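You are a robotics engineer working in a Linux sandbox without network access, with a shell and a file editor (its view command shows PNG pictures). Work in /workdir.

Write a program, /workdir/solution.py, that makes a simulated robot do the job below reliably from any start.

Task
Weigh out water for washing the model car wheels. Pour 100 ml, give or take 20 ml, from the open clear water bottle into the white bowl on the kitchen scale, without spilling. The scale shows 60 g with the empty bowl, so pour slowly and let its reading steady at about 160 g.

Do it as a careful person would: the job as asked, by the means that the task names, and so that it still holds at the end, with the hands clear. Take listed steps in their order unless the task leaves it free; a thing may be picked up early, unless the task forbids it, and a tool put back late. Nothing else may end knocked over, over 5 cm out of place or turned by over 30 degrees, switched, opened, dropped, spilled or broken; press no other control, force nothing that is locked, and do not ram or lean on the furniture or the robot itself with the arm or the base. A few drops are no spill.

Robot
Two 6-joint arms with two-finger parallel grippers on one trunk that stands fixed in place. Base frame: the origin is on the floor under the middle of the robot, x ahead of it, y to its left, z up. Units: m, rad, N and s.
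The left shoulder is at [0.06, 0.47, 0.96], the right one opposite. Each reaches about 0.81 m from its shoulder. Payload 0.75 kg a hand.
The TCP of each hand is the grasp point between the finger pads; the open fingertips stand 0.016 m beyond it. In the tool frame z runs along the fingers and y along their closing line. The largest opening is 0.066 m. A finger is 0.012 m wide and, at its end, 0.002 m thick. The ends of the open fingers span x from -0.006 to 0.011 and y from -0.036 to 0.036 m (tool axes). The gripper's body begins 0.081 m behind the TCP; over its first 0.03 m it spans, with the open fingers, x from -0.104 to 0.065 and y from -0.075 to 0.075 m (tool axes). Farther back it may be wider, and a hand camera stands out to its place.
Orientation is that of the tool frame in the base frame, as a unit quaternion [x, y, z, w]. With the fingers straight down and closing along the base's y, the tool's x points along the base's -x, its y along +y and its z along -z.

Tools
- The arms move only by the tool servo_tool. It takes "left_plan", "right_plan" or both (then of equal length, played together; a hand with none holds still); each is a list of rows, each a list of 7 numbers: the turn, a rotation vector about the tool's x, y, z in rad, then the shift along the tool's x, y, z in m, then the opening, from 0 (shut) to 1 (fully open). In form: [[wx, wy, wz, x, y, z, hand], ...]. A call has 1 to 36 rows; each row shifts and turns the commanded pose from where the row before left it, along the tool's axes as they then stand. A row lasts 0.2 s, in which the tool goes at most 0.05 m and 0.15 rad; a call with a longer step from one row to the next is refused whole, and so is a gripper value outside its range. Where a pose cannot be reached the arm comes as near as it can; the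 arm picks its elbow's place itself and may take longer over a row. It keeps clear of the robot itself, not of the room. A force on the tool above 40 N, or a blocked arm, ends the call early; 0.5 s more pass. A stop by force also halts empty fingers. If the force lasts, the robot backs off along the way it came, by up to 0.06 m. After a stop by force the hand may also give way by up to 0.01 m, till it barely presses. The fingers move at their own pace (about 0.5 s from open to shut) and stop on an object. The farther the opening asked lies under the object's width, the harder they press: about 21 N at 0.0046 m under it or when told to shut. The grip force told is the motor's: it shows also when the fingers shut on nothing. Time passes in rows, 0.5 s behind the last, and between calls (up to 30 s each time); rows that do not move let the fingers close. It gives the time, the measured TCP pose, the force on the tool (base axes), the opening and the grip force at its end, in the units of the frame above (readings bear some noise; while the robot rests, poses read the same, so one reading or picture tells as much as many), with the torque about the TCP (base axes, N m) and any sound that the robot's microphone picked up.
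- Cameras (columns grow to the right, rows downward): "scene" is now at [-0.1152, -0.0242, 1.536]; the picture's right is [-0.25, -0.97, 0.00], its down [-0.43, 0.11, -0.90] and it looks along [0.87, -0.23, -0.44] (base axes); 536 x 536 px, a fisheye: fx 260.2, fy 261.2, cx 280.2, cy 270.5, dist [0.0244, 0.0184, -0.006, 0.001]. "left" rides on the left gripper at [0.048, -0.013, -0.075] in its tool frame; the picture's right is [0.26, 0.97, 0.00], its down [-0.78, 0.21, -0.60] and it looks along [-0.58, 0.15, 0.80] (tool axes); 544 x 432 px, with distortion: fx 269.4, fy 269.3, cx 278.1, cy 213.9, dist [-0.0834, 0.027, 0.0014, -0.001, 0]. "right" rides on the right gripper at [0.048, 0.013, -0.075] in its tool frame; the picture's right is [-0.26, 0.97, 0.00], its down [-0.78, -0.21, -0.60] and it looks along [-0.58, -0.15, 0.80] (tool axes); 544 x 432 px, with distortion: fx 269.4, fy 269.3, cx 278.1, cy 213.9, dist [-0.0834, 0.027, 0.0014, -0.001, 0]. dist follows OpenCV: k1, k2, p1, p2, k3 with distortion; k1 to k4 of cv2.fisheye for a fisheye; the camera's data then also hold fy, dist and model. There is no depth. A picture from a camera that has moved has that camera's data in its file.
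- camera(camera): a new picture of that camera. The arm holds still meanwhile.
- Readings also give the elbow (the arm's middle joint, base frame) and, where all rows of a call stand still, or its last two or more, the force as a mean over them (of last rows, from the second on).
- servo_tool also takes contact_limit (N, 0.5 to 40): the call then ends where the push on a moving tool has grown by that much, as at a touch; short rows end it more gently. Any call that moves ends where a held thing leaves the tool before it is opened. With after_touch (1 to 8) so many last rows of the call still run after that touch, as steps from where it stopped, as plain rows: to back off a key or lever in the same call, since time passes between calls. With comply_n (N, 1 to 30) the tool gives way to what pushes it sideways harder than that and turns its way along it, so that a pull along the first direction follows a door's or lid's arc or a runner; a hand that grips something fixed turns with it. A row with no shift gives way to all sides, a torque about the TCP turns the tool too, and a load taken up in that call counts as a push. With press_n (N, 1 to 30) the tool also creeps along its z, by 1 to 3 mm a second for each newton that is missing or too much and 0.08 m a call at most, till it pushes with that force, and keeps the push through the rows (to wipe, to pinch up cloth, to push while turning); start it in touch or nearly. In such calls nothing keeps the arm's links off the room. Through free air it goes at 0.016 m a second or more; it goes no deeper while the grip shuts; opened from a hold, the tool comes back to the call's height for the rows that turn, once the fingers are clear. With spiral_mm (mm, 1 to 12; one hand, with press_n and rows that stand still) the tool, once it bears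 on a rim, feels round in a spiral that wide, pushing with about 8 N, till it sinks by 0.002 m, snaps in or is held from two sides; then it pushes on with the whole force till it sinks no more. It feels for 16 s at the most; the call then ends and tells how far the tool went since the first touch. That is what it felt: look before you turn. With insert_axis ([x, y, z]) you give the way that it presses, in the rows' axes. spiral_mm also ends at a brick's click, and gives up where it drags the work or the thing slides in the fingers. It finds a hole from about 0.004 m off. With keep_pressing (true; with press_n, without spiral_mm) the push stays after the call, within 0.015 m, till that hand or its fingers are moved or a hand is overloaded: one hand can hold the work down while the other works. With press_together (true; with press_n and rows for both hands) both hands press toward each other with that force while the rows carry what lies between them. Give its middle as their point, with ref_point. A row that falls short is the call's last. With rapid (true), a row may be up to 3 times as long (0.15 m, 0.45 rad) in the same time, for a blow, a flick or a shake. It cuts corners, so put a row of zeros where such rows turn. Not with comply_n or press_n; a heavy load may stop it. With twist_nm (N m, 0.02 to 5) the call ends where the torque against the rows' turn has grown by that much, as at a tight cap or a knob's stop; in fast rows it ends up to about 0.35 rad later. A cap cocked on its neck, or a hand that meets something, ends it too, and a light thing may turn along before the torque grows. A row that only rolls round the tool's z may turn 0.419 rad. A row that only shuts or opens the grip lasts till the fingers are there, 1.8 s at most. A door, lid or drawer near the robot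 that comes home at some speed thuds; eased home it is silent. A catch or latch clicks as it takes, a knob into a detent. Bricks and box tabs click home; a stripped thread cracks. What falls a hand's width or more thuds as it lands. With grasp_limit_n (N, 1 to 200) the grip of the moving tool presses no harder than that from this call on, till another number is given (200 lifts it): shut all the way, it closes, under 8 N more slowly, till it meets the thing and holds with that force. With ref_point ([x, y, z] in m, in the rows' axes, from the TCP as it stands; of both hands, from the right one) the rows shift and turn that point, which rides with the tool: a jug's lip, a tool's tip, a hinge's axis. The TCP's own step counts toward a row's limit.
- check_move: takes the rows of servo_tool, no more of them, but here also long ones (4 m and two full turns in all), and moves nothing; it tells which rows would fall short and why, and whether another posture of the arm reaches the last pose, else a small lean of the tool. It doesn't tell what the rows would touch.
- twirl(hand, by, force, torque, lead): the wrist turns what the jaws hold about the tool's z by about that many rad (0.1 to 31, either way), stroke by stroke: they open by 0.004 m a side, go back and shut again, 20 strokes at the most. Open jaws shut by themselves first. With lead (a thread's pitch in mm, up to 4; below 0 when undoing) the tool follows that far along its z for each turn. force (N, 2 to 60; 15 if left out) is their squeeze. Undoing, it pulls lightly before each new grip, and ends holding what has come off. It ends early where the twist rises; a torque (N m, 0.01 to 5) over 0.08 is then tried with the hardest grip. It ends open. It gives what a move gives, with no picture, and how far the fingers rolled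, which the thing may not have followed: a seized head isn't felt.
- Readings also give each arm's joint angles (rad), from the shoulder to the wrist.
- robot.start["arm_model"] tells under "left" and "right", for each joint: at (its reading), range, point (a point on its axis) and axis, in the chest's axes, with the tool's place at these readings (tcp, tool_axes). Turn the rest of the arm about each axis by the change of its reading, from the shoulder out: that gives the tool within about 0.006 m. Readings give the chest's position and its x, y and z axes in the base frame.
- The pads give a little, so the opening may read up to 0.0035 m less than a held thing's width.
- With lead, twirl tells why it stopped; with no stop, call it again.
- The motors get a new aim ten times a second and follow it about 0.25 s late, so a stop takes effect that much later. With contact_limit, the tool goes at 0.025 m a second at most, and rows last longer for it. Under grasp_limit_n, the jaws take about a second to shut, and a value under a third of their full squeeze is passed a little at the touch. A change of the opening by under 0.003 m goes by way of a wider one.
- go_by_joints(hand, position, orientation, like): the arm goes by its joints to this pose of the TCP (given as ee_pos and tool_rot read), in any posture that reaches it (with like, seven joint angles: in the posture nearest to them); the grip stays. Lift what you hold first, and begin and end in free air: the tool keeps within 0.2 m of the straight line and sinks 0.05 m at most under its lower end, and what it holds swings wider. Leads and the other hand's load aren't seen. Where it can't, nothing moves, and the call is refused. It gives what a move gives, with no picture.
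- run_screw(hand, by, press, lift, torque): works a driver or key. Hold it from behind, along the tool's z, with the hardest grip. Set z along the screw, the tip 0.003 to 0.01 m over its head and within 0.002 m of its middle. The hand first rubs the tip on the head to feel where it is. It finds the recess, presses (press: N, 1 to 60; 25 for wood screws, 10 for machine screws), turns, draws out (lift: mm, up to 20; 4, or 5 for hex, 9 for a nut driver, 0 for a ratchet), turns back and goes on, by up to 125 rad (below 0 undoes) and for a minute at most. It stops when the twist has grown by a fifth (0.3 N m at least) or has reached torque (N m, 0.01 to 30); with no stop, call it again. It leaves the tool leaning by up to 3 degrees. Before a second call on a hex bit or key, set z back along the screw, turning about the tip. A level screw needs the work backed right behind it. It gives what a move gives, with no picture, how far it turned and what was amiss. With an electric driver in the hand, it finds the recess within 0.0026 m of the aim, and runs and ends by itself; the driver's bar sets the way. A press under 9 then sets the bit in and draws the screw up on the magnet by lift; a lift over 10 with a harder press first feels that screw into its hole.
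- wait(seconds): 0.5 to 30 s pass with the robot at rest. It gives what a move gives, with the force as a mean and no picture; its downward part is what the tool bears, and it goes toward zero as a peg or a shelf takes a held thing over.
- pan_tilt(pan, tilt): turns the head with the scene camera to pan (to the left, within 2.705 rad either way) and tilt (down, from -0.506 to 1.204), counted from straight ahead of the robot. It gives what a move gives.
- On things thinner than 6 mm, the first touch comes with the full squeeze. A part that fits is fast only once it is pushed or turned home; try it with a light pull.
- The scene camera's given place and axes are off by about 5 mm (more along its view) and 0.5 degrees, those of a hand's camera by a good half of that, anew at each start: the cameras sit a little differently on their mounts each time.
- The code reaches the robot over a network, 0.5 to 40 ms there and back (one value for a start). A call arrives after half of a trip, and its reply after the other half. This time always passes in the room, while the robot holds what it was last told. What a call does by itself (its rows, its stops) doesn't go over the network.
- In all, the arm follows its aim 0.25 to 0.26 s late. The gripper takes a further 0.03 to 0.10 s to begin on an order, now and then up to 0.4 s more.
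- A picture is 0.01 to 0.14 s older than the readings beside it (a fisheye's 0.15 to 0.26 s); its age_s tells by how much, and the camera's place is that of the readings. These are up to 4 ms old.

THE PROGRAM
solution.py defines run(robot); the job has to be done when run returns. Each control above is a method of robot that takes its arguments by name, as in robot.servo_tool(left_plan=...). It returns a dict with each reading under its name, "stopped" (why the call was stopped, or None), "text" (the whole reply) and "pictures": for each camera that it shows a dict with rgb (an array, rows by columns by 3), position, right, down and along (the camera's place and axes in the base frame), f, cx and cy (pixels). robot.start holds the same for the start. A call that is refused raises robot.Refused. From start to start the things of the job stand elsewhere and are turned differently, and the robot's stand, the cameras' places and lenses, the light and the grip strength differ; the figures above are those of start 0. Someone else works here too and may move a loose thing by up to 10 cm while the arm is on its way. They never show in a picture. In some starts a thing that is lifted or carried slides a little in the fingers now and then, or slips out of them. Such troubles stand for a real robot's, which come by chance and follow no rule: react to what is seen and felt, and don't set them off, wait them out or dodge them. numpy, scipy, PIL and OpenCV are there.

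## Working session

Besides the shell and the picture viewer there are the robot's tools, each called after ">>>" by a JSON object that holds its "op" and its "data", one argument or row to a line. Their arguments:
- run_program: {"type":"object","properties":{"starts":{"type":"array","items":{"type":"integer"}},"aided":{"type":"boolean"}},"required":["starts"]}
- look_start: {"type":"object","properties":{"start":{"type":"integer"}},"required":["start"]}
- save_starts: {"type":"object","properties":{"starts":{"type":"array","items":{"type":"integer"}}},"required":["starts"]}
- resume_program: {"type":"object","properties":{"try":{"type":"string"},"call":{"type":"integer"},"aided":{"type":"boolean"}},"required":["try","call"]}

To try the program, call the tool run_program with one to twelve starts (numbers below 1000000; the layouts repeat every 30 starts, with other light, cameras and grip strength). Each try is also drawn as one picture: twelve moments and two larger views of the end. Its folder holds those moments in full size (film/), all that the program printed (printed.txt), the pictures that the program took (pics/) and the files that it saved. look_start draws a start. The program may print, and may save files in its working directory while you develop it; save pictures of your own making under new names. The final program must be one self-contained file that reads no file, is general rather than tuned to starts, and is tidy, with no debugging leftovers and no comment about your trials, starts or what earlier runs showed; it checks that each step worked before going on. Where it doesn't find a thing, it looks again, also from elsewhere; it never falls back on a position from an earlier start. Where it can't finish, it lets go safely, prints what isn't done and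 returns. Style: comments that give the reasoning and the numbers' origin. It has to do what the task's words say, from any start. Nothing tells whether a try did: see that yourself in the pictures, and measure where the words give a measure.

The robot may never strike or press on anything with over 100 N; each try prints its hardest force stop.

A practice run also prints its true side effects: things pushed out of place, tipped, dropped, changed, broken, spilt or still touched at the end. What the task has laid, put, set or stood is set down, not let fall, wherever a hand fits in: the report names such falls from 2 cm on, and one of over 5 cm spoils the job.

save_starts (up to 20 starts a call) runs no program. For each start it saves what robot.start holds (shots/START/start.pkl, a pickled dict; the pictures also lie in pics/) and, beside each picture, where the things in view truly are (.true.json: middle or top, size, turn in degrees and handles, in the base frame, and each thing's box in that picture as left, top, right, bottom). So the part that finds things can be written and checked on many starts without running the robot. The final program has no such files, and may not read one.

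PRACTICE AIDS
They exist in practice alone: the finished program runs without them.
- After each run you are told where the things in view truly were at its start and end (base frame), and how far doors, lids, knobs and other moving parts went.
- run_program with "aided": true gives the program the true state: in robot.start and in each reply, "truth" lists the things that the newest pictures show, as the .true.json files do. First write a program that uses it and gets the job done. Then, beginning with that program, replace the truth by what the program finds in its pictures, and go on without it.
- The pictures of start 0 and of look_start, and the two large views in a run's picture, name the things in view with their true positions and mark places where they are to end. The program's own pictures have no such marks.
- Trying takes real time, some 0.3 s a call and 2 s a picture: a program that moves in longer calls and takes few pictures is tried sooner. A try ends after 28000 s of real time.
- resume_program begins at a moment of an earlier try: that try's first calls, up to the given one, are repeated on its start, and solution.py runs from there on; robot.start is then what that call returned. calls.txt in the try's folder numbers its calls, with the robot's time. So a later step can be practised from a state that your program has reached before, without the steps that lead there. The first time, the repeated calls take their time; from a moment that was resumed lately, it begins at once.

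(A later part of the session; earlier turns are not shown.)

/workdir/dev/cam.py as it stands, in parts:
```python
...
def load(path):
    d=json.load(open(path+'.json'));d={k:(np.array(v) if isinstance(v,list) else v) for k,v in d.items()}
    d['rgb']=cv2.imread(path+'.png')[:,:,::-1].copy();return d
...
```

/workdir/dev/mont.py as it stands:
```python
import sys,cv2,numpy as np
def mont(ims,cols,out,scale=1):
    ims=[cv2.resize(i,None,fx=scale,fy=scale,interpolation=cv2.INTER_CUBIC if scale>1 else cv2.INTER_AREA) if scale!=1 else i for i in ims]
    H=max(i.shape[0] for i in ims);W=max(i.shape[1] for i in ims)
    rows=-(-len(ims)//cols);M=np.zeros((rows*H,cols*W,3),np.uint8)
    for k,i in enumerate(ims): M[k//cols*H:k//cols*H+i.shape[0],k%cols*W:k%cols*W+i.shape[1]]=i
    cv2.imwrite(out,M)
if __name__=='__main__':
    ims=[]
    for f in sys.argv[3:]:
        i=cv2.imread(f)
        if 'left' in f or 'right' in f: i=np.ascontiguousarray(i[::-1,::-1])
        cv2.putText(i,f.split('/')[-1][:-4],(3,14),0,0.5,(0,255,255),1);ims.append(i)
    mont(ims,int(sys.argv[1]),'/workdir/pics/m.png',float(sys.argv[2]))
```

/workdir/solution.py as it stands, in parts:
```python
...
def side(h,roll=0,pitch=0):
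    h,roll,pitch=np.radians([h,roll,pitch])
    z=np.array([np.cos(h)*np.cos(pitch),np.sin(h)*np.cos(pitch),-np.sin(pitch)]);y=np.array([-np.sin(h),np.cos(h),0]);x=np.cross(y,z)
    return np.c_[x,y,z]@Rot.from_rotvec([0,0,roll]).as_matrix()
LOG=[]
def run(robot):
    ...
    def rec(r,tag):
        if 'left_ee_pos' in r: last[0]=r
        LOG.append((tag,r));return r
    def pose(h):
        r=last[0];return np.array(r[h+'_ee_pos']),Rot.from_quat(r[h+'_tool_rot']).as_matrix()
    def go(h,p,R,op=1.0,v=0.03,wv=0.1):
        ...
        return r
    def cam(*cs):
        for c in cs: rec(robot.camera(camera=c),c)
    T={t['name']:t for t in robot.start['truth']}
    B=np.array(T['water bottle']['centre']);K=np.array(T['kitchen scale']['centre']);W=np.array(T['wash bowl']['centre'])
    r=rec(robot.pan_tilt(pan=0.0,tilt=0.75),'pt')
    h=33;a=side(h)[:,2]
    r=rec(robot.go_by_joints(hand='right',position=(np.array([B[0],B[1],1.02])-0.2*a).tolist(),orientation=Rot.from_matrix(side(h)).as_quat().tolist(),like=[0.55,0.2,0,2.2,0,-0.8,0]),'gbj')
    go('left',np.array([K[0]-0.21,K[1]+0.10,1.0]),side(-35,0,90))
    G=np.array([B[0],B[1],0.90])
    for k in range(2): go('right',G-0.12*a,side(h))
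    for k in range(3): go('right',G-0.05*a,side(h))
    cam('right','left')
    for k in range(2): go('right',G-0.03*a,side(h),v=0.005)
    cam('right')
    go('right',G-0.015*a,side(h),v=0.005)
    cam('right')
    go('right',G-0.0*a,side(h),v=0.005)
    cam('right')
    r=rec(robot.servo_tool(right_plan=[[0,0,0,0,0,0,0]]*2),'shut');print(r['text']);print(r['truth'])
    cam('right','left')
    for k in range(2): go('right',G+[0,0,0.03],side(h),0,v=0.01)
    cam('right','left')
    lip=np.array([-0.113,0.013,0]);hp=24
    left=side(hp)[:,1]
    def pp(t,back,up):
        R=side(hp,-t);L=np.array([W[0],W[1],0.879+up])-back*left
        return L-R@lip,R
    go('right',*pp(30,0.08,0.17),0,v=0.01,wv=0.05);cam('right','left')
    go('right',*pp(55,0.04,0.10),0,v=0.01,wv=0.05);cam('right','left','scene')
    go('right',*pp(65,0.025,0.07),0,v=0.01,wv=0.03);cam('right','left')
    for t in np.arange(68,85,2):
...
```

>>> {"op": "run_program", "data": {
  "starts": [0],
  "aided": true
}}

```text
start 0: the program ran to its end; ended at 51 s after 74 calls; force stops 0; side effects: water tipped; picture: runs/005_start0/film.png
truly, at the start (base frame, m): water bottle middle [0.638, -0.106, 0.906], turned 52.0 degrees; wash bowl middle [0.619, 0.082, 0.849], turned -135.0 degrees; kitchen scale tare button middle [0.585, -0.03, 0.819], slid to -0.0 (shut 0.0, open 0.002); kitchen scale middle [0.607, 0.069, 0.809], turned -45.0 degrees
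truly, at the end (base frame, m): water bottle middle [0.678, -0.047, 0.945], turned 34.0 degrees; wash bowl middle [0.619, 0.082, 0.849], turned -135.0 degrees; kitchen scale tare button middle [0.585, -0.03, 0.819], slid to -0.0 (shut 0.0, open 0.002); soldering station heat dial middle [0.826, -0.079, 0.887], turned to 0.0 degrees (shut 0.0, open 270.0); kitchen scale middle [0.607, 0.069, 0.809], turned -45.0 degrees; soldering station middle [0.861, -0.086, 0.84], turned -45.0 degrees; soldering iron cord middle [0.77, -0.175, 0.808]; soldering station cord middle [0.864, 0.104, 0.827]; soldering station plug middle [0.882, 0.161, 0.94], turned -45.0 degrees; lid middle [0.884, -0.318, 0.806], turned -135.0 degrees
truly, parts that move: kitchen scale tare button slides from 0 (shut) to 2 (open) mm: -0 at the start, -0 to -0 on the way, -0 at the end; soldering station heat dial turns from 0 (shut) to 270 (open) degrees: 0 at the start, 0 to 0 on the way, 0 at the end
ht err [-0.2454  1.7416 -0.0063] [-0.09 -0.09 -0.17] None 28.4 0.0593 21.0 [-18.8, -14.9, 4.8]
right err [-0.4523  5.0255  0.1157] [-0.03 -0.14 -0.1 ] None 30.9 0.0593 20.3 [-0.5, -0.5, -0.7]
right err [ 2.8908 14.5643 -1.7534] [-0.69  0.15  0.26] None 33.2 0.0593 21.0 [15.7, 13.6, -10.2]
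right err [ 3.1488 12.4643 -0.8105] [-0.72  0.1  -0.1 ] None 35.6 0.0593 21.1 [11.2, 9.4, -14.0]
right err [ 0.9545 -1.3957  0.8126] [ 0.03 -0.   -0.33] None 38.1 0.0593 21.1 [21.1, 15.4, -13.6]
right err [1.5308 1.9461 0.6906] [-0.01  0.21 -0.02] None 40.4 0.0593 21.2 [15.5, 10.0, -13.2]
[{'name': 'water bottle', 'centre': [0.679, -0.05, 0.927], 'size': [0.064, 0.064, 0.213], 'yaw': 28.0, 'tilt': 77, 'foot_top_z': [0.866, 0.989]}, {'name': 'wash bowl', 'centre': [0.619, 0.082, 0.849], 'size': [0.14, 0.136, 0.061], 'yaw': -135.0, 'tilt': 0, 'foot_top_z': [0.818, 0.879]}, {'name': 'kitchen scale tare button', 'centre': [0.585, -0.03, 0.819], 'handles': [[0.585, -0.03, 0.821]], 'moves': 'slides', 'axis': [0.0, 0.0, -1.0], 'now': -0.0, 'shut_open': [0.0, 0.002]}, {'name': 'soldering station heat dial', 'centre': [0.826, -0.079, 0.887], 'handles': [[0.826, -0.079, 0.893]], 'moves': 'turns', 'axis': [0.0, 0.0, -1.0], 'pivot': [0.826, -0.079, 0.88], 'now': 0.0, 'shut_open': [0.0, 270.0]}, {'name': 'kitchen scale', 'centre': [0.607, 0.069, 0.809], 'size': [0.17, 0.22, 0.018], 'yaw': -45.0, 'tilt': 0, 'foot_top_z': [0.8, 0.818]}, {'name': 'soldering station', 'centre': [0.861, -0.086, 0.84], 'size': [0.17, 0.17, 0.08], 'yaw': -45.0, 'tilt': 0, 'foot_top_z': [0.8, 0.88]}, {'name': 'soldering iron cord', 'centre': [0.77, -0.175, 0.808], 'corners': [[0.841, -0.184, 0.834], [0.798, -0.107, 0.818], [0.721, -0.155, 0.802], [0.778, -0.218, 0.802]], 'top_z': 0.834}, {'name': 'soldering station cord', 'centre': [0.864, 0.104, 0.827], 'corners': [[0.861, -0.001, 0.814], [0.873, 0.155, 0.854], [0.869, 0.153, 0.818], [0.861, -0.001, 0.814]], 'top_z': 0.91}, {'name': 'soldering station plug', 'centre': [0.882, 0.161, 0.94], 'size': [0.036, 0.04, 0.043], 'yaw': -45.0, 'tilt': 90, 'foot_top_z':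 [0.92, 0.96]}]
right err [-0.666   0.3005 -0.9431] [-0.17 -0.43 -0.12] None 42.9 0.0593 21.9 [17.5, 12.7, -13.6]
right err [ 1.0251  4.5485 -1.0658] [-0.39  0.19  0.06] None 45.4 0.0593 20.5 [3.1, 1.8, -11.8]
right err [ 0.4722  2.5819 -0.6697] [-0.01  0.14 -0.31] None 47.8 0.0593 21.0 [-0.9, -0.2, -12.7]
right err [-14.7051 -14.3205   0.7739] [ 0.45 -1.24  0.19] None 51.1 0.0593 21.2 [-5.2, -3.5, -3.3]
```

```bash
cd /workdir; cut -c1-220 runs/005_start0/printed.txt | head -48; ls runs/005_start0/pics/*.png | xargs -n1 basename | tr '\n' ' '; python3 dev/mont.py 3 1 $(ls runs/005_start0/pics/*.png | grep -v 000_ | grep -v scene | head -9)
```

```text
left err [ 0.3931 -1.0077 -9.1   ] [ 0.66 -0.57 -0.09] None 6.9 0.0658 0.1 [-1.0, -0.3, 4.3]
right err [-9.8   -2.436 -1.653] [-0.28 -0.57 -0.08] None 8.4 0.0663 0.1 [-9.1, -4.0, 7.6]
right err [-0.1    -1.9024  1.1975] [ 0.23 -0.26  0.01] None 9.1 0.0663 0.1 [-8.6, -6.2, 7.1]
right err [-1.      1.7938 -1.4183] [ 0.23 -0.41 -0.04] None 10.2 0.0663 0.0 [-11.9, -7.9, 6.2]
right err [0.3    1.8874 1.7426] [-0.18  0.29 -0.42] None 10.9 0.0663 0.1 [-13.0, -6.6, 5.0]
right err [-0.9    -0.6363  1.773 ] [-0.03 -0.16 -0.05] None 11.7 0.0663 0.1 [0.6, -0.4, 5.6]
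right err [ 0.8    -1.7992 -1.9314] [0.31 0.23 0.07] None 13.0 0.0663 0.0 [-11.4, -9.1, 5.8]
right err [-0.3    -0.9431  0.0554] [ 0.05 -0.12  0.39] None 13.7 0.0663 0.1 [-13.8, -8.5, 5.7]
right err [-0.2     0.945  -0.9602] [-0.13  0.1  -0.05] None 14.9 0.0663 0.0 [-15.4, -9.0, 5.9]
right err [-0.3     1.4759  0.4815] [-0.1   0.22 -0.19] None 16.2 0.0663 0.1 [-16.0, -9.4, 4.6]
t: 17.8
left_ee_pos: [0.3967, 0.1692, 1.0063]
left_tool_rot: [0.3, 0.954, -0.006, 0.001]
left_contact_force: [-3.8, 1.7, 1.3]
left_mean force: [-3.02, 2.06, 2.29]
left_wrist_torque: [0.14, 0.1, 0.03]
left_opening: 0.0658
left_grip_force: 0.0
left_joint angles: [0.724, 0.319, 0.0, 1.318, 0.01, 1.497, 0.115]
left_elbow: [0.1738, 0.3683, 1.2257]
right_ee_pos: [0.6379, -0.1036, 0.9008]
right_tool_rot: [-0.204, 0.678, 0.201, 0.677]
right_contact_force: [-14.3, -9.6, 5.4]
right_mean force: [-15.23, -8.69, 6.48]
right_wrist_torque: [0.17, -0.18, -0.08]
right_opening: 0.0592
right_grip_force: 21.3
right_joint angles: [0.559, 0.869, 0.0, 1.464, -0.03, -0.761, 0.017]
right_elbow: [0.2849, -0.3284, 1.107]
right joints allow a turn about the tool's z of: [2.967, -2.967]
chest position: [-0.0, 0.0, 0.9601]
chest axes: [[1.0, 0.0, 0.0], [0.0, 1.0, 0.0], [0.0, 0.0, 1.0]]
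head pan, tilt: [0.0, 0.749]
[{'name': 'water bottle', 'centre': [0.64, -0.105, 0.907], 'size': [0.064, 0.064, 0.213], 'yaw': 46.0, 'tilt': 1, 'foot_top_z': [0.8, 1.014]}, {'name': 'wash bowl', 'centre': [0.619, 0.082, 0.849], 'size': [0.14, 0.136, 
right err [29.      0.5991 -0.9225] [-0.13  1.75  0.09] None 19.0 0.0593 21.4 [15.1, 9.9, -12.5]
right err [ 5.3    -1.6142 -0.4521] [0.49 0.67 0.03] None 20.1 0.0592 21.0 [17.2, 9.7, -13.2]
right err [-22.0288 -13.5667  -2.0771] [ 0.52 -1.52  0.59] None 23.1 0.0593 21.0 [-15.5, -11.9, 0.7]
right err [0.0127 0.644  1.1981] [-0.34  0.21  0.69] None 25.4 0.0593 20.8 [-18.3, -13.6, 4.4]
right err [ 1.1291 -1.932  -0.007 ] [ 0.14 -0.1  -0.05] None 27.4 0.0593 21.0 [-12.2, -10.3, 4.1]
right err [-0.2454  1.7416 -0.0063] [-0.09 -0.09 -0.17] None 28.4 0.0593 21.0 [-18.8, -14.9, 4.8]
right err [-0.4523  5.0255  0.1157] [-0.03 -0.14 -0.1 ] None 30.9 0.0593 20.3 [-0.5, -0.5, -0.7]
right err [ 2.8908 14.5643 -1.7534] [-0.69  0.15  0.26] None 33.2 0.0593 21.0 [15.7, 13.6, -10.2]
right err [ 3.1488 12.4643 -0.8105] [-0.72  0.1  -0.1 ] None 35.6 0.0593 21.1 [11.2, 9.4, -14.0]
right err [ 0.9545 -1.3957  0.8126] [ 0.03 -0.   -0.33] None 38.1 0.0593 21.1 [21.1, 15.4, -13.6]
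right err [1.5308 1.9461 0.6906] [-0.01  0.21 -0.02] None 40.4 0.0593 21.2 [15.5, 10.0, -13.2]
[{'name': 'water bottle', 'centre': [0.679, -0.05, 0.927], 'size': [0.064, 0.064, 0.213], 'yaw': 28.0, 'tilt': 77, 'foot_top_z': [0.866, 0.989]}, {'name': 'wash bowl', 'centre': [0.619, 0.082, 0.849], 'size': [0.14, 0.13
right err [-0.666   0.3005 -0.9431] [-0.17 -0.43 -0.12] None 42.9 0.0593 21.9 [17.5, 12.7, -13.6]
right err [ 1.0251  4.5485 -1.0658] [-0.39  0.19  0.06] None 45.4 0.0593 20.5 [3.1, 1.8, -11.8]
000_left.png 000_right.png 000_scene.png 010_right.png 011_left.png 015_right.png 017_right.png 019_right.png 021_right.png 022_left.png 026_right.png 027_left.png 029_right.png 030_left.png 033_right.png 034_left.png 035_scene.png 037_right.png 038_left.png 040_left.png 042_left.png 045_left.png 047_left.png 049_left.png 051_left.png 053_left.png 056_left.png 058_left.png 060_left.png 062_left.png 064_left.png 065_right.png 066_scene.png 068_left.png 070_left.png 072_left.png 074_left.png 077_left.png 079_left.png 081_left.png 
```

View /workdir/pics/m.png

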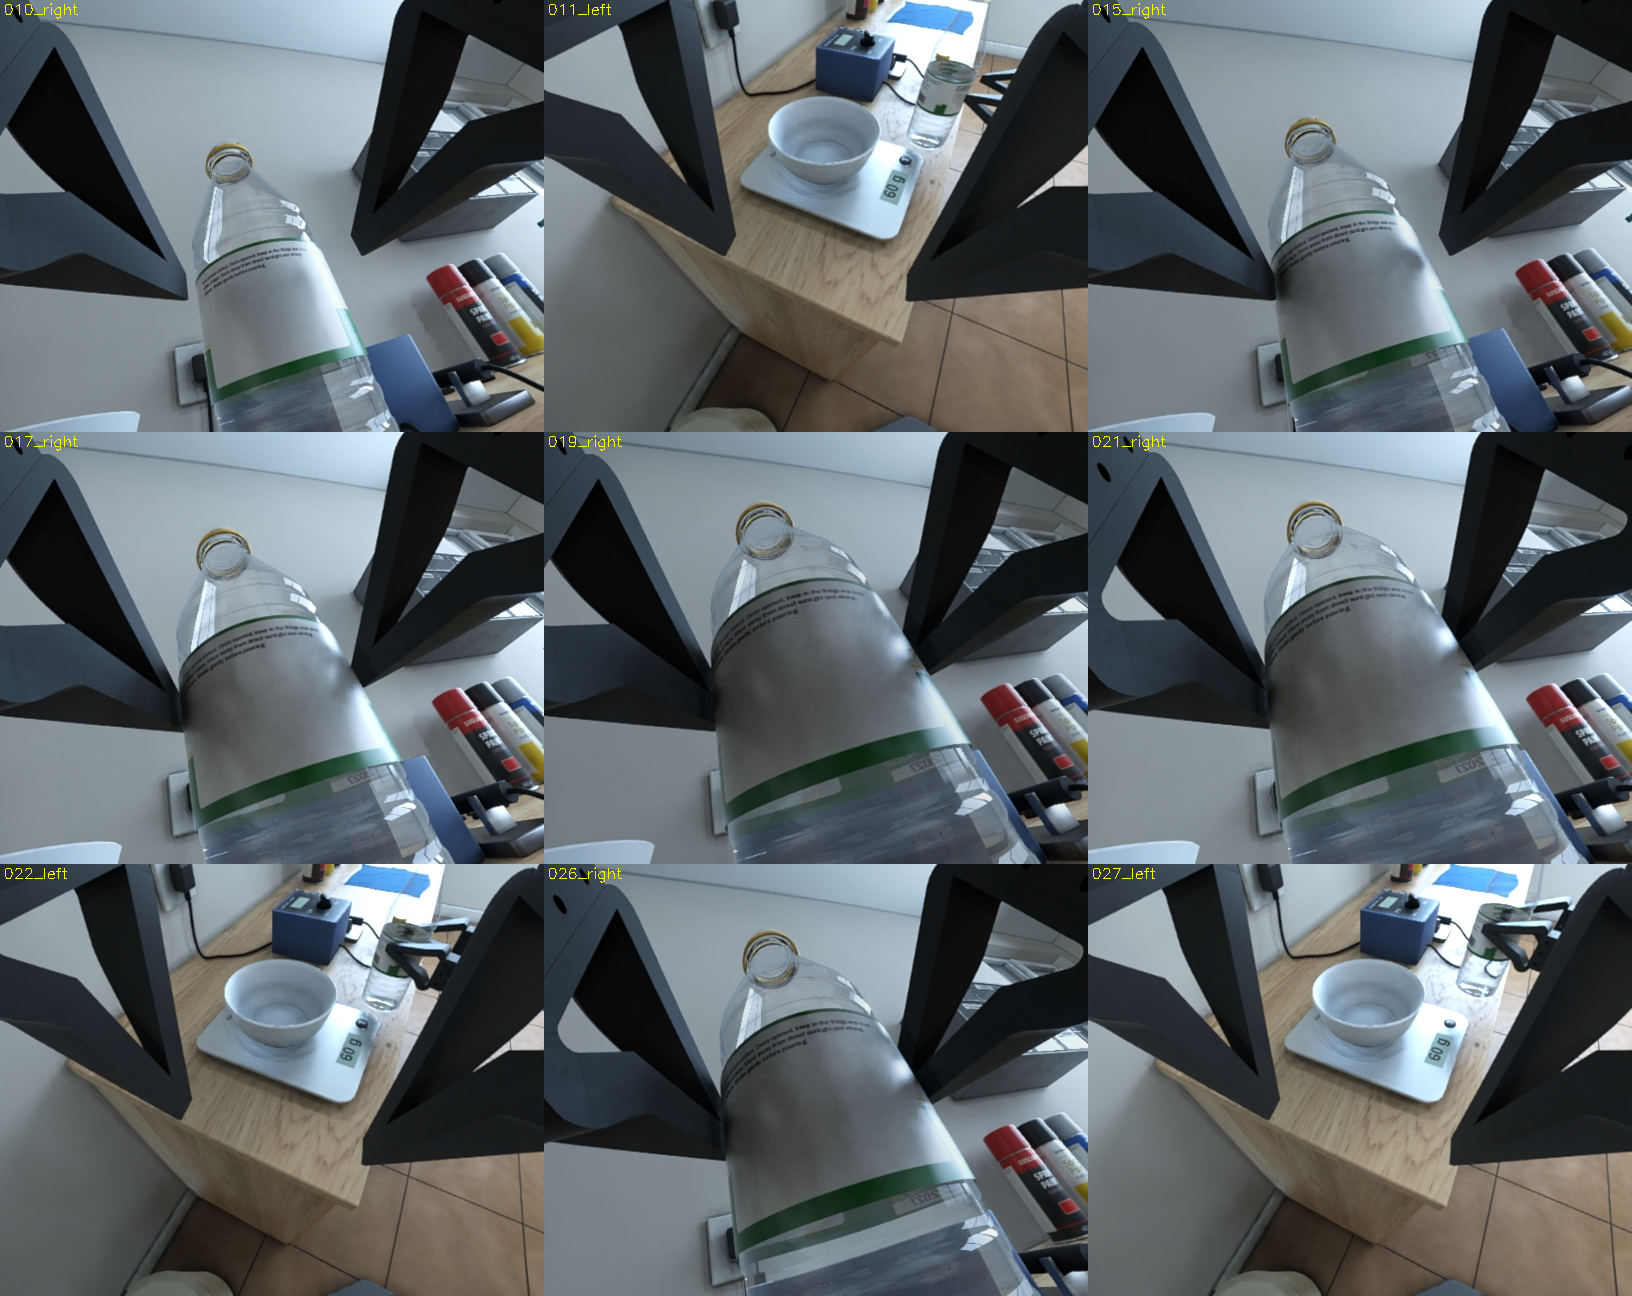

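```bash
cd /workdir; P=runs/005_start0/pics; python3 dev/mont.py 3 1 $P/029_right.png $P/033_right.png $P/065_right.png $P/030_left.png $P/034_left.png $P/064_left.png; python3 - <<'E'
import sys;sys.path.insert(0,'dev')
from mont import *
import glob
ims=[]
for f in sorted(glob.glob('runs/005_start0/pics/*_left.png'))[6:]:
    i=cv2.imread(f)[::-1,::-1][0:260,200:440].copy();cv2.putText(i,f[-12:-9],(3,250),0,0.5,(0,0,255));ims.append(i)
mont(ims,7,'pics/m2.png',1)
E
```

```text
(no output)
```

View /workdir/pics/m.png

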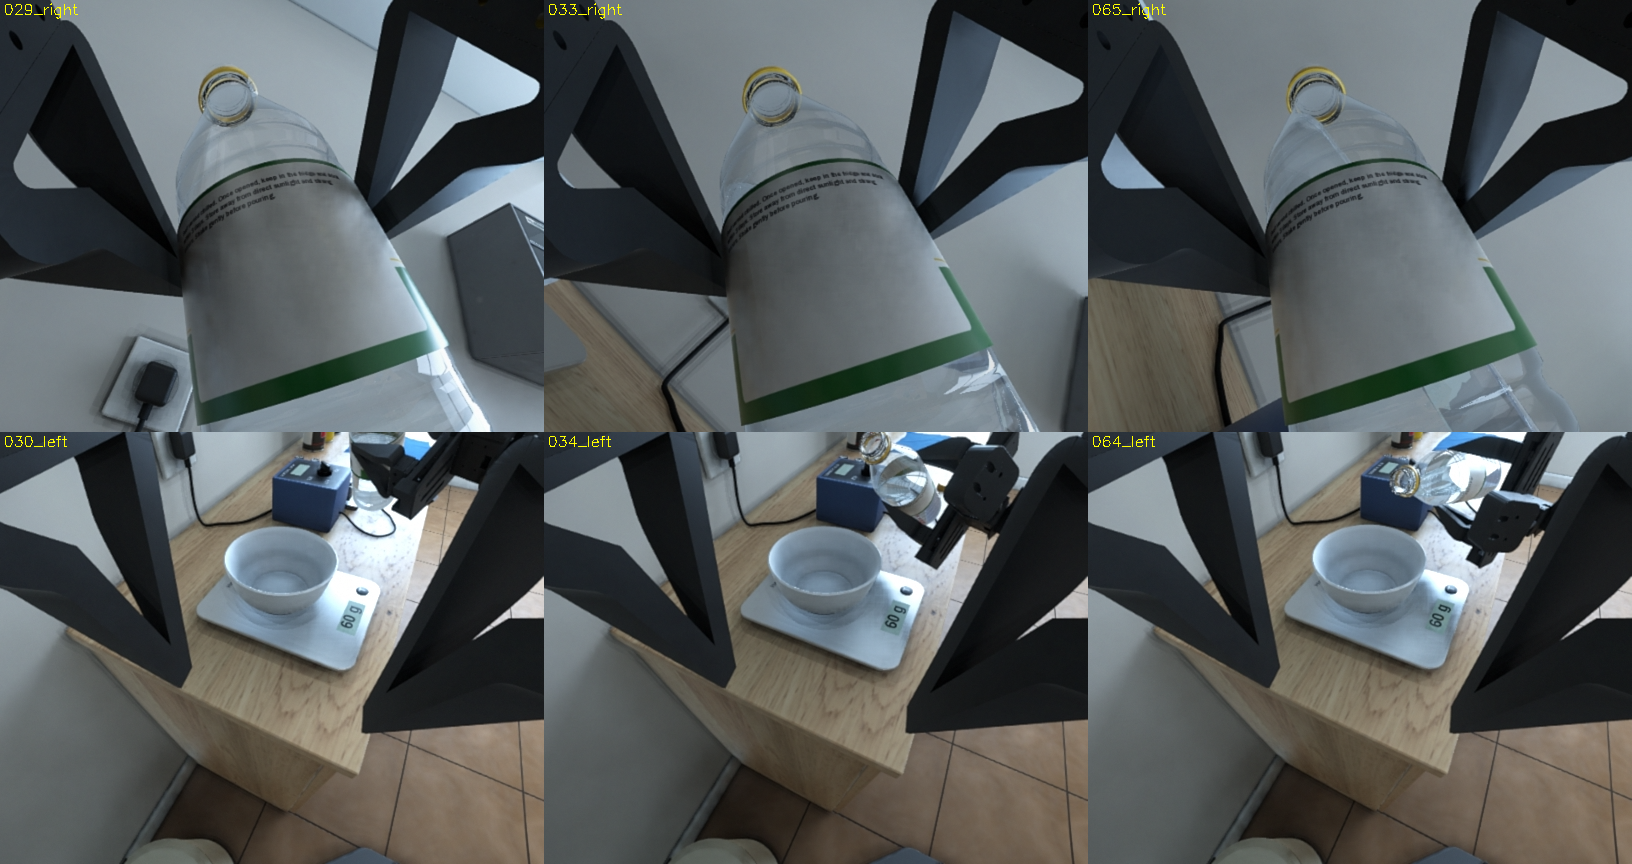

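View /workdir/pics/m2.png

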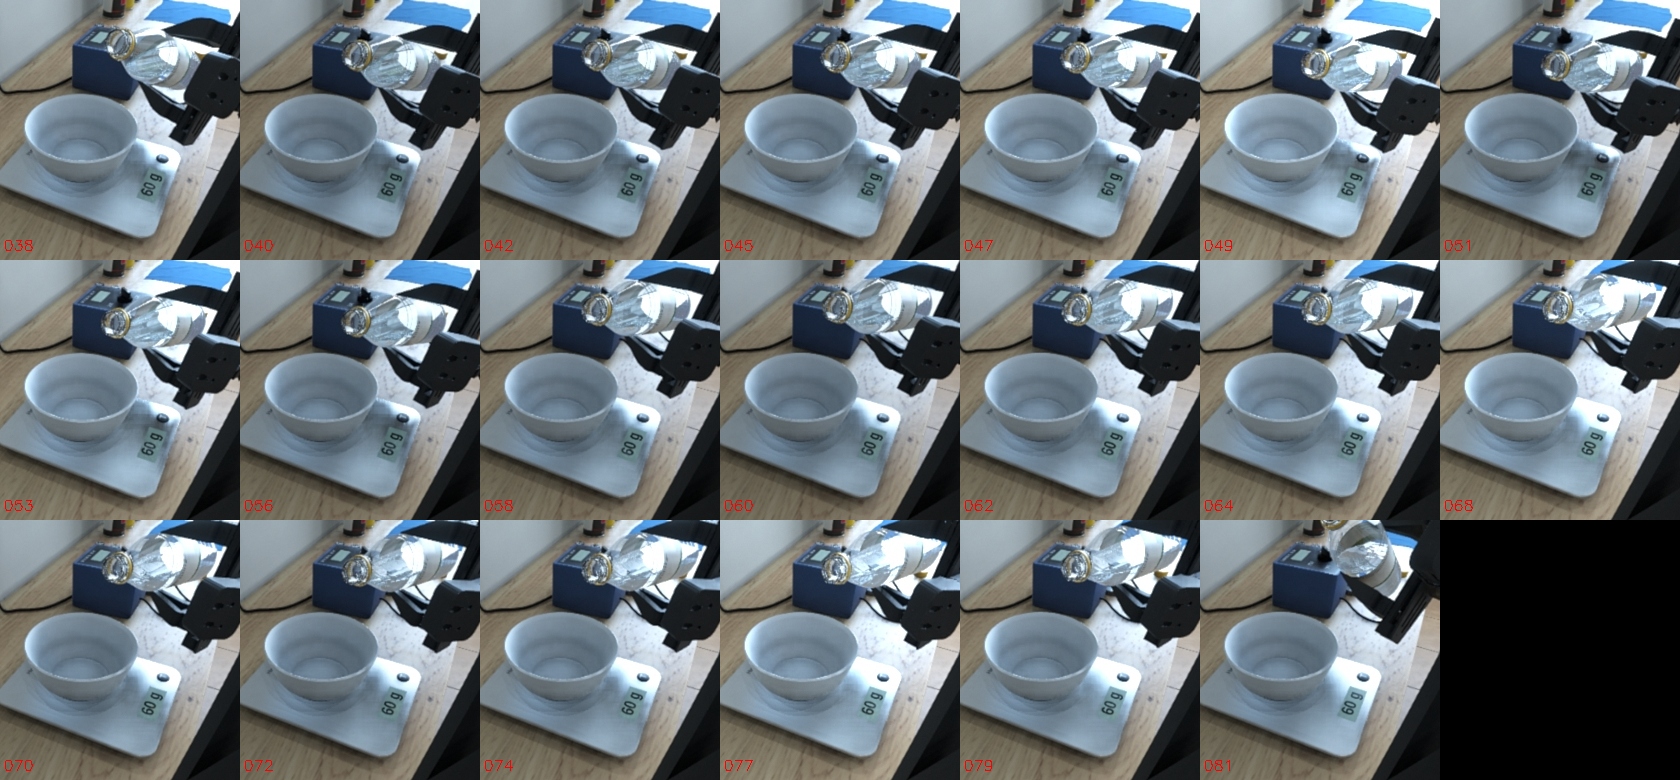

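```bash
cd /workdir; python3 - <<'E'
s=open('solution.py').read()
i=s.index("    lip=np.array")
s=s[:i]+'''    hp=24;left=side(hp)[:,1]
    P=np.array([W[0],W[1],0.94])-0.138*left
    for k in range(2): go('right',P,side(hp),0,v=0.01,wv=0.05)
    cam('right','left','scene')
    def roll(d,step=3):
        n=int(np.ceil(abs(d)/step));r=rec(robot.servo_tool(right_plan=[[0,0,-np.radians(d)/n,0,0,0,0]]*n),'roll')
        p,R=pose('right');print('t',r['t'],'tilt %.2f'%np.degrees(np.arccos(-R[2,0])),p,r['right_wrist_torque'],[l for l in r['text'].split('\\n') if 'sound' in l or 'hear' in l])
    roll(50);cam('left');roll(30);cam('left','scene')
    for k in range(18):
        roll(1);cam('left');print([t['tilt'] for t in LOG[-1][1]['truth'] if t['name']=='water bottle'])
        rec(robot.wait(seconds=1.0),'wait');cam('left')
    cam('right','scene')
    roll(-40);cam('left')
    rec(robot.wait(seconds=1.0),'wait');cam('left')
    roll(-58);cam('left')
    pickle.dump(LOG,open('log.pkl','wb'))
'''
s=s.replace("K[0]-0.21,K[1]+0.10,1.0","K[0]-0.18,K[1]+0.07,0.97")
s=s.replace("    cam('right')\n","")
open('solution.py','w').write(s)
E
```

```text
(no output)
```

>>> {"op": "run_program", "data": {
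  "starts": [0],
  "aided": true
}}

```text
start 0: the program ran to its end; ended at 81 s after 111 calls; force stops 0; side effects: none; picture: runs/006_start0/film.png
truly, at the start (base frame, m): water bottle middle [0.638, -0.106, 0.906], turned 52.0 degrees; wash bowl middle [0.619, 0.082, 0.849], turned -135.0 degrees; kitchen scale tare button middle [0.585, -0.03, 0.819], slid to -0.0 (shut 0.0, open 0.002); kitchen scale middle [0.607, 0.069, 0.809], turned -45.0 degrees
truly, at the end (base frame, m): water bottle middle [0.678, -0.046, 0.927], turned 38.0 degrees; wash bowl middle [0.619, 0.082, 0.849], turned -135.0 degrees; kitchen scale tare button middle [0.585, -0.03, 0.819], slid to -0.0 (shut 0.0, open 0.002); soldering station heat dial middle [0.826, -0.079, 0.887], turned to 0.0 degrees (shut 0.0, open 270.0); kitchen scale middle [0.607, 0.069, 0.809], turned -45.0 degrees; soldering station middle [0.861, -0.086, 0.84], turned -45.0 degrees; soldering iron cord middle [0.77, -0.175, 0.808]; soldering station cord middle [0.864, 0.104, 0.827]; soldering station plug middle [0.882, 0.161, 0.94], turned -45.0 degrees
truly, parts that move: kitchen scale tare button slides from 0 (shut) to 2 (open) mm: -0 at the start, -0 to -0 on the way, -0 at the end; soldering station heat dial turns from 0 (shut) to 270 (open) degrees: 0 at the start, 0 to 0 on the way, 0 at the end
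ze': [0.021, 0.174, 0.021], 'yaw': -45.0, 'tilt': 1, 'foot_top_z': [0.823, 0.845]}, {'name': 'soldering station cord', 'centre': [0.864, 0.104, 0.827], 'corners': [[0.861, -0.001, 0.814], [0.873, 0.155, 0.854], [0.869, 0.153, 0.818], [0.861, -0.001, 0.814]], 'top_z': 0.91}, {'name': 'lid', 'centre': [0.884, -0.318, 0.806], 'size': [0.032, 0.032, 0.013], 'yaw': -135.0, 'tilt': 0, 'foot_top_z': [0.8, 0.813]}, {'name': 'soldering station plug', 'centre': [0.882, 0.161, 0.94], 'size': [0.036, 0.04, 0.043], 'yaw': -45.0, 'tilt': 90, 'foot_top_z': [0.92, 0.96]}]
right err [29.4     0.8213 -0.8975] [-0.05  2.28 -0.  ] None 19.0 0.0595 20.4 [14.6, 9.8, -12.5]
right err [ 5.5    -1.6393 -0.2299] [0.31 0.7  0.21] None 20.1 0.0595 21.0 [12.3, 8.9, -13.0]
right err [-27.5     -1.5684  -1.7159] [-0.42 -2.02  0.15] None 22.3 0.0595 20.7 [-18.8, -15.7, 1.6]
right err [ 0.9    -0.6361  1.1073] [ 0.33  0.03 -0.16] None 23.4 0.0595 20.6 [-19.9, -15.1, 3.1]
t 27.4 tilt 49.21 [ 0.6761 -0.043   0.938 ] [0.15, 0.3, 0.03] []
t 29.9 tilt 79.42 [ 0.6763 -0.0431  0.9377] [0.13, -0.07, -0.04] []
t 30.6 tilt 80.32 [ 0.6763 -0.043   0.9377] [0.08, 0.03, -0.03] []
[79]
t 32.9 tilt 81.09 [ 0.6762 -0.0426  0.9379] [0.1, 0.2, 0.0] []
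[80]
t 35.2 tilt 82.56 [ 0.6762 -0.0426  0.9376] [0.16, -0.19, -0.1] []
[81]
t 37.4 tilt 83.43 [ 0.6758 -0.0422  0.9375] [0.17, 0.1, -0.02] []
[82]
t 39.7 tilt 84.33 [ 0.6758 -0.0422  0.9372] [0.17, 0.1, -0.08] []
[83]
t 42.0 tilt 85.05 [ 0.6761 -0.0423  0.9367] [0.18, 0.14, -0.08] []
[84]
t 44.2 tilt 86.67 [ 0.6764 -0.0431  0.9359] [-0.09, 0.26, 0.18] []
[85]
t 46.5 tilt 87.84 [ 0.6763 -0.0429  0.9358] [0.12, -0.25, -0.05] []
[87]
t 48.8 tilt 88.44 [ 0.676  -0.0422  0.9362] [0.06, 0.34, 0.06] []
[87]
t 51.0 tilt 89.39 [ 0.6759 -0.042   0.9362] [0.16, 0.0, -0.08] []
[88]
t 53.3 tilt 90.65 [ 0.6758 -0.0417  0.9361] [0.08, -0.04, 0.0] []
[90]
t 55.6 tilt 91.64 [ 0.6758 -0.0412  0.936 ] [0.08, 0.2, 0.02] []
[91]
t 58.0 tilt 92.81 [ 0.6762 -0.0424  0.9357] [0.02, 0.1, 0.05] []
[92]
t 60.3 tilt 93.28 [ 0.676  -0.042   0.9358] [-0.02, 0.45, 0.14] []
[92]
t 62.6 tilt 94.47 [ 0.676  -0.0419  0.936 ] [0.03, 0.06, 0.0] []
[94]
t 64.9 tilt 95.71 [ 0.6758 -0.0416  0.9362] [0.03, 0.25, 0.06] []
[95]
t 67.1 tilt 96.83 [ 0.6757 -0.0411  0.9364] [-0.03, 0.36, 0.12] []
[96]
t 69.5 tilt 97.85 [ 0.6763 -0.043   0.9356] [-0.02, 0.02, 0.06] []
[97]
t 74.4 tilt 57.85 [ 0.6765 -0.0428  0.9367] [-0.07, 0.46, 0.23] []
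t 80.5 tilt 0.51 [ 0.6764 -0.0423  0.9359] [-0.07, 0.06, 0.05] []
```

```bash
cd /workdir; python3 - <<'E'
import sys;sys.path.insert(0,'dev')
from mont import *
import glob,pickle
from scipy.spatial.transform import Rotation as Rot
L=pickle.load(open('runs/006_start0/log.pkl','rb'))
ims=[];big=[]
for tag,r in L:
    if 'right_ee_pos' in r: last=r
    if tag=='left':
        R=Rot.from_quat(last['right_tool_rot']).as_matrix();tilt=np.degrees(np.arccos(-R[2,0]))
        if tilt<50 and last['t']<60: continue
        i=r['pictures']['left']['rgb'][::-1,::-1,::-1]
        c=cv2.resize(np.rot90(i[150:230,315:385],-1).copy(),None,fx=2,fy=2,interpolation=cv2.INTER_CUBIC);cv2.putText(c,'%.1f %.1fs'%(tilt,last['t']),(3,12),0,0.5,(0,0,255));ims.append(c)
        big.append(i.copy())
mont(ims,10,'pics/m2.png',1)
mont([big[k] for k in (10,20,35)],3,'pics/m.png',1)
E
```

```text
(no output)
```

View /workdir/pics/m.png

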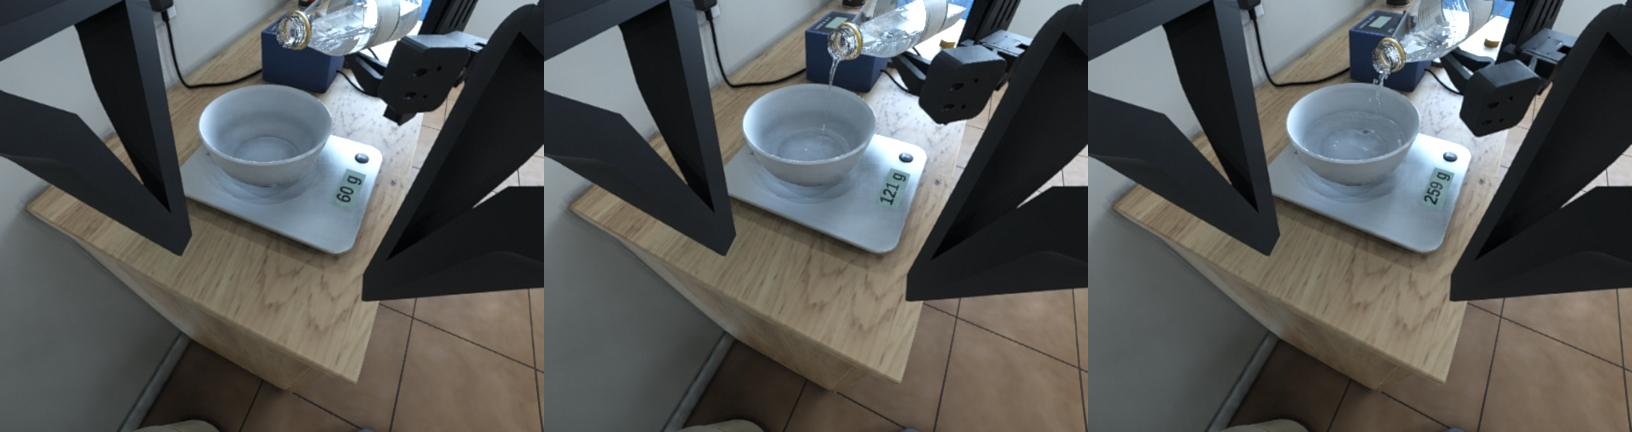

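View /workdir/pics/m2.png

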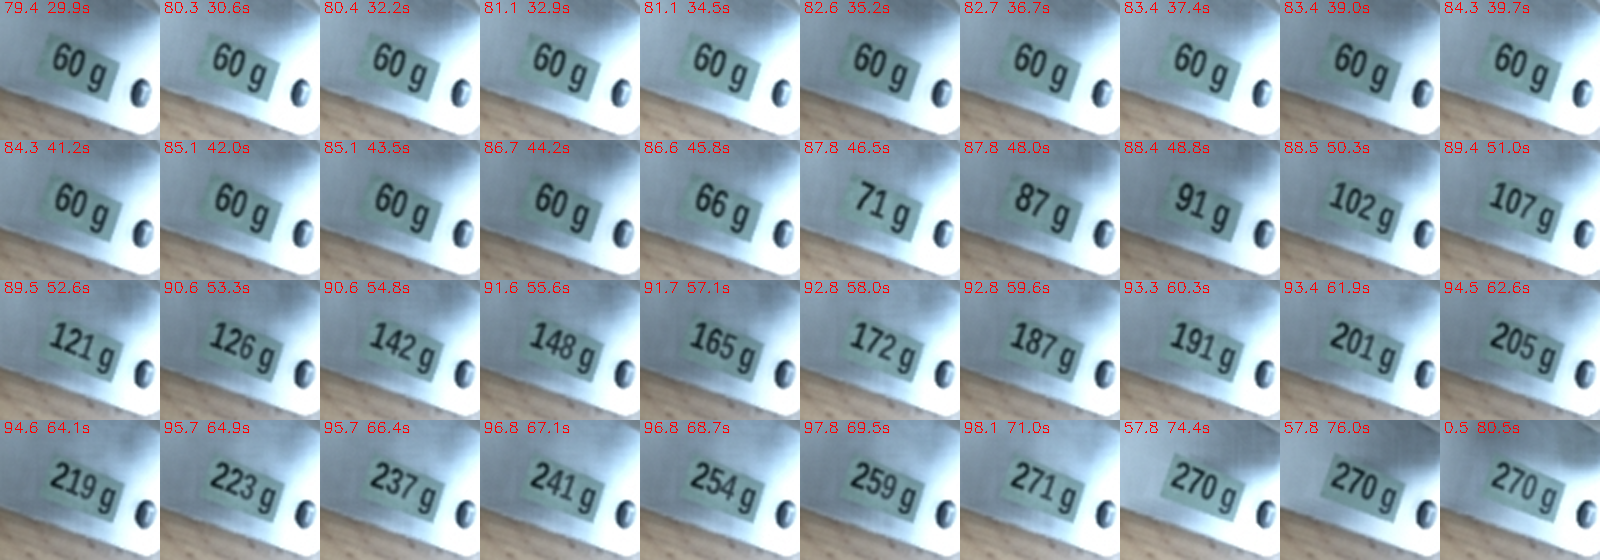

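```bash
cd /workdir; cat > solution.py <<'E'
import numpy as np, pickle
from scipy.spatial.transform import Rotation as Rot
np.set_printoptions(precision=4,suppress=True)
def side(h,roll=0,pitch=0):
    h,roll,pitch=np.radians([h,roll,pitch])
    z=np.array([np.cos(h)*np.cos(pitch),np.sin(h)*np.cos(pitch),-np.sin(pitch)]);y=np.array([-np.sin(h),np.cos(h),0]);x=np.cross(y,z)
    return np.c_[x,y,z]@Rot.from_rotvec([0,0,roll]).as_matrix()
LOG=[('start',None)]
def run(robot):
    last=[robot.start];T={};cmd={};LOG[0]=('start',robot.start)
    def rec(r,tag):
        if 'left_ee_pos' in r: last[0]=r
        for t in r['truth']:
            if t['name'] in T and np.linalg.norm(np.subtract(t['centre'],T[t['name']]['centre']))>0.002: print('MOVED',len(LOG),tag,t['name'],T[t['name']]['centre'],t['centre'],T[t['name']].get('yaw'),t.get('yaw'))
            T[t['name']]=t
        r['cmd']=dict(cmd);LOG.append((tag,r));return r
    def pose(h):
        r=last[0];return np.array(r[h+'_ee_pos']),Rot.from_quat(r[h+'_tool_rot']).as_matrix()
    def rows_(h,rows):
        p,R=cmd[h]
        for w in rows: p=p+R@w[3:6];R=R@Rot.from_rotvec(w[:3]).as_matrix()
        cmd[h]=(p,R)
        r=rec(robot.servo_tool(**{h+'_plan':np.array(rows).tolist()}),'go')
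        if r['stopped']: print('STOP',r['stopped'])
    def go(h,p,R,op=1.0,v=0.03,wv=0.1):
        p0,R0=pose(h);w=Rot.from_matrix(R0.T@R).as_rotvec()
        n=int(max(1,np.ceil(np.linalg.norm(p-p0)/v),np.ceil(np.linalg.norm(w)/wv)))
        rows=[];Rk=R0
        for k in range(n):
            rows.append([*(w/n),*(Rk.T@(p-p0)/n),op]);Rk=Rk@Rot.from_rotvec(w/n).as_matrix()
        rows_(h,rows)
    def gbj(h,p,R,like):
        cmd[h]=(np.array(p),R)
        rec(robot.go_by_joints(hand=h,position=list(p),orientation=Rot.from_matrix(R).as_quat().tolist(),like=like),'gbj')
    def cam(*cs):
        for c in cs: rec(robot.camera(camera=c),c)
    rec(robot.pan_tilt(pan=0.0,tilt=0.7),'pt')
    gbj('left',[0.34,0.24,1.08],side(-40,0,80),[0.7,0.2,0,1.3,0,1.5,0])
    gbj('right',[0.44,-0.33,1.02],side(20),[0.35,0.2,0,2.3,0,-0.8,0])
    cam('scene','left')
    K=np.array(T['kitchen scale']['centre'])
    go('left',np.array([K[0]-0.18,K[1]+0.07,0.97]),side(-35,0,90));cam('left')
    for d in (0.18,0.11,0.06):
        B=np.array(T['water bottle']['centre']);h=np.degrees(np.arctan2(B[1]+0.47,B[0]-0.06));a=side(h)[:,2]
        G=np.array([B[0],B[1],0.905])
        for k in range(2): go('right',G-d*a,side(h))
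        cam('right','scene')
    for s in [1]*5+[-1]*10+[1]*5: rows_('right',[[0,0,0,0,0.001*s,0,1]])
    cam('right','left')
    pickle.dump(LOG,open('log.pkl','wb'))
E
```

```text
(no output)
```

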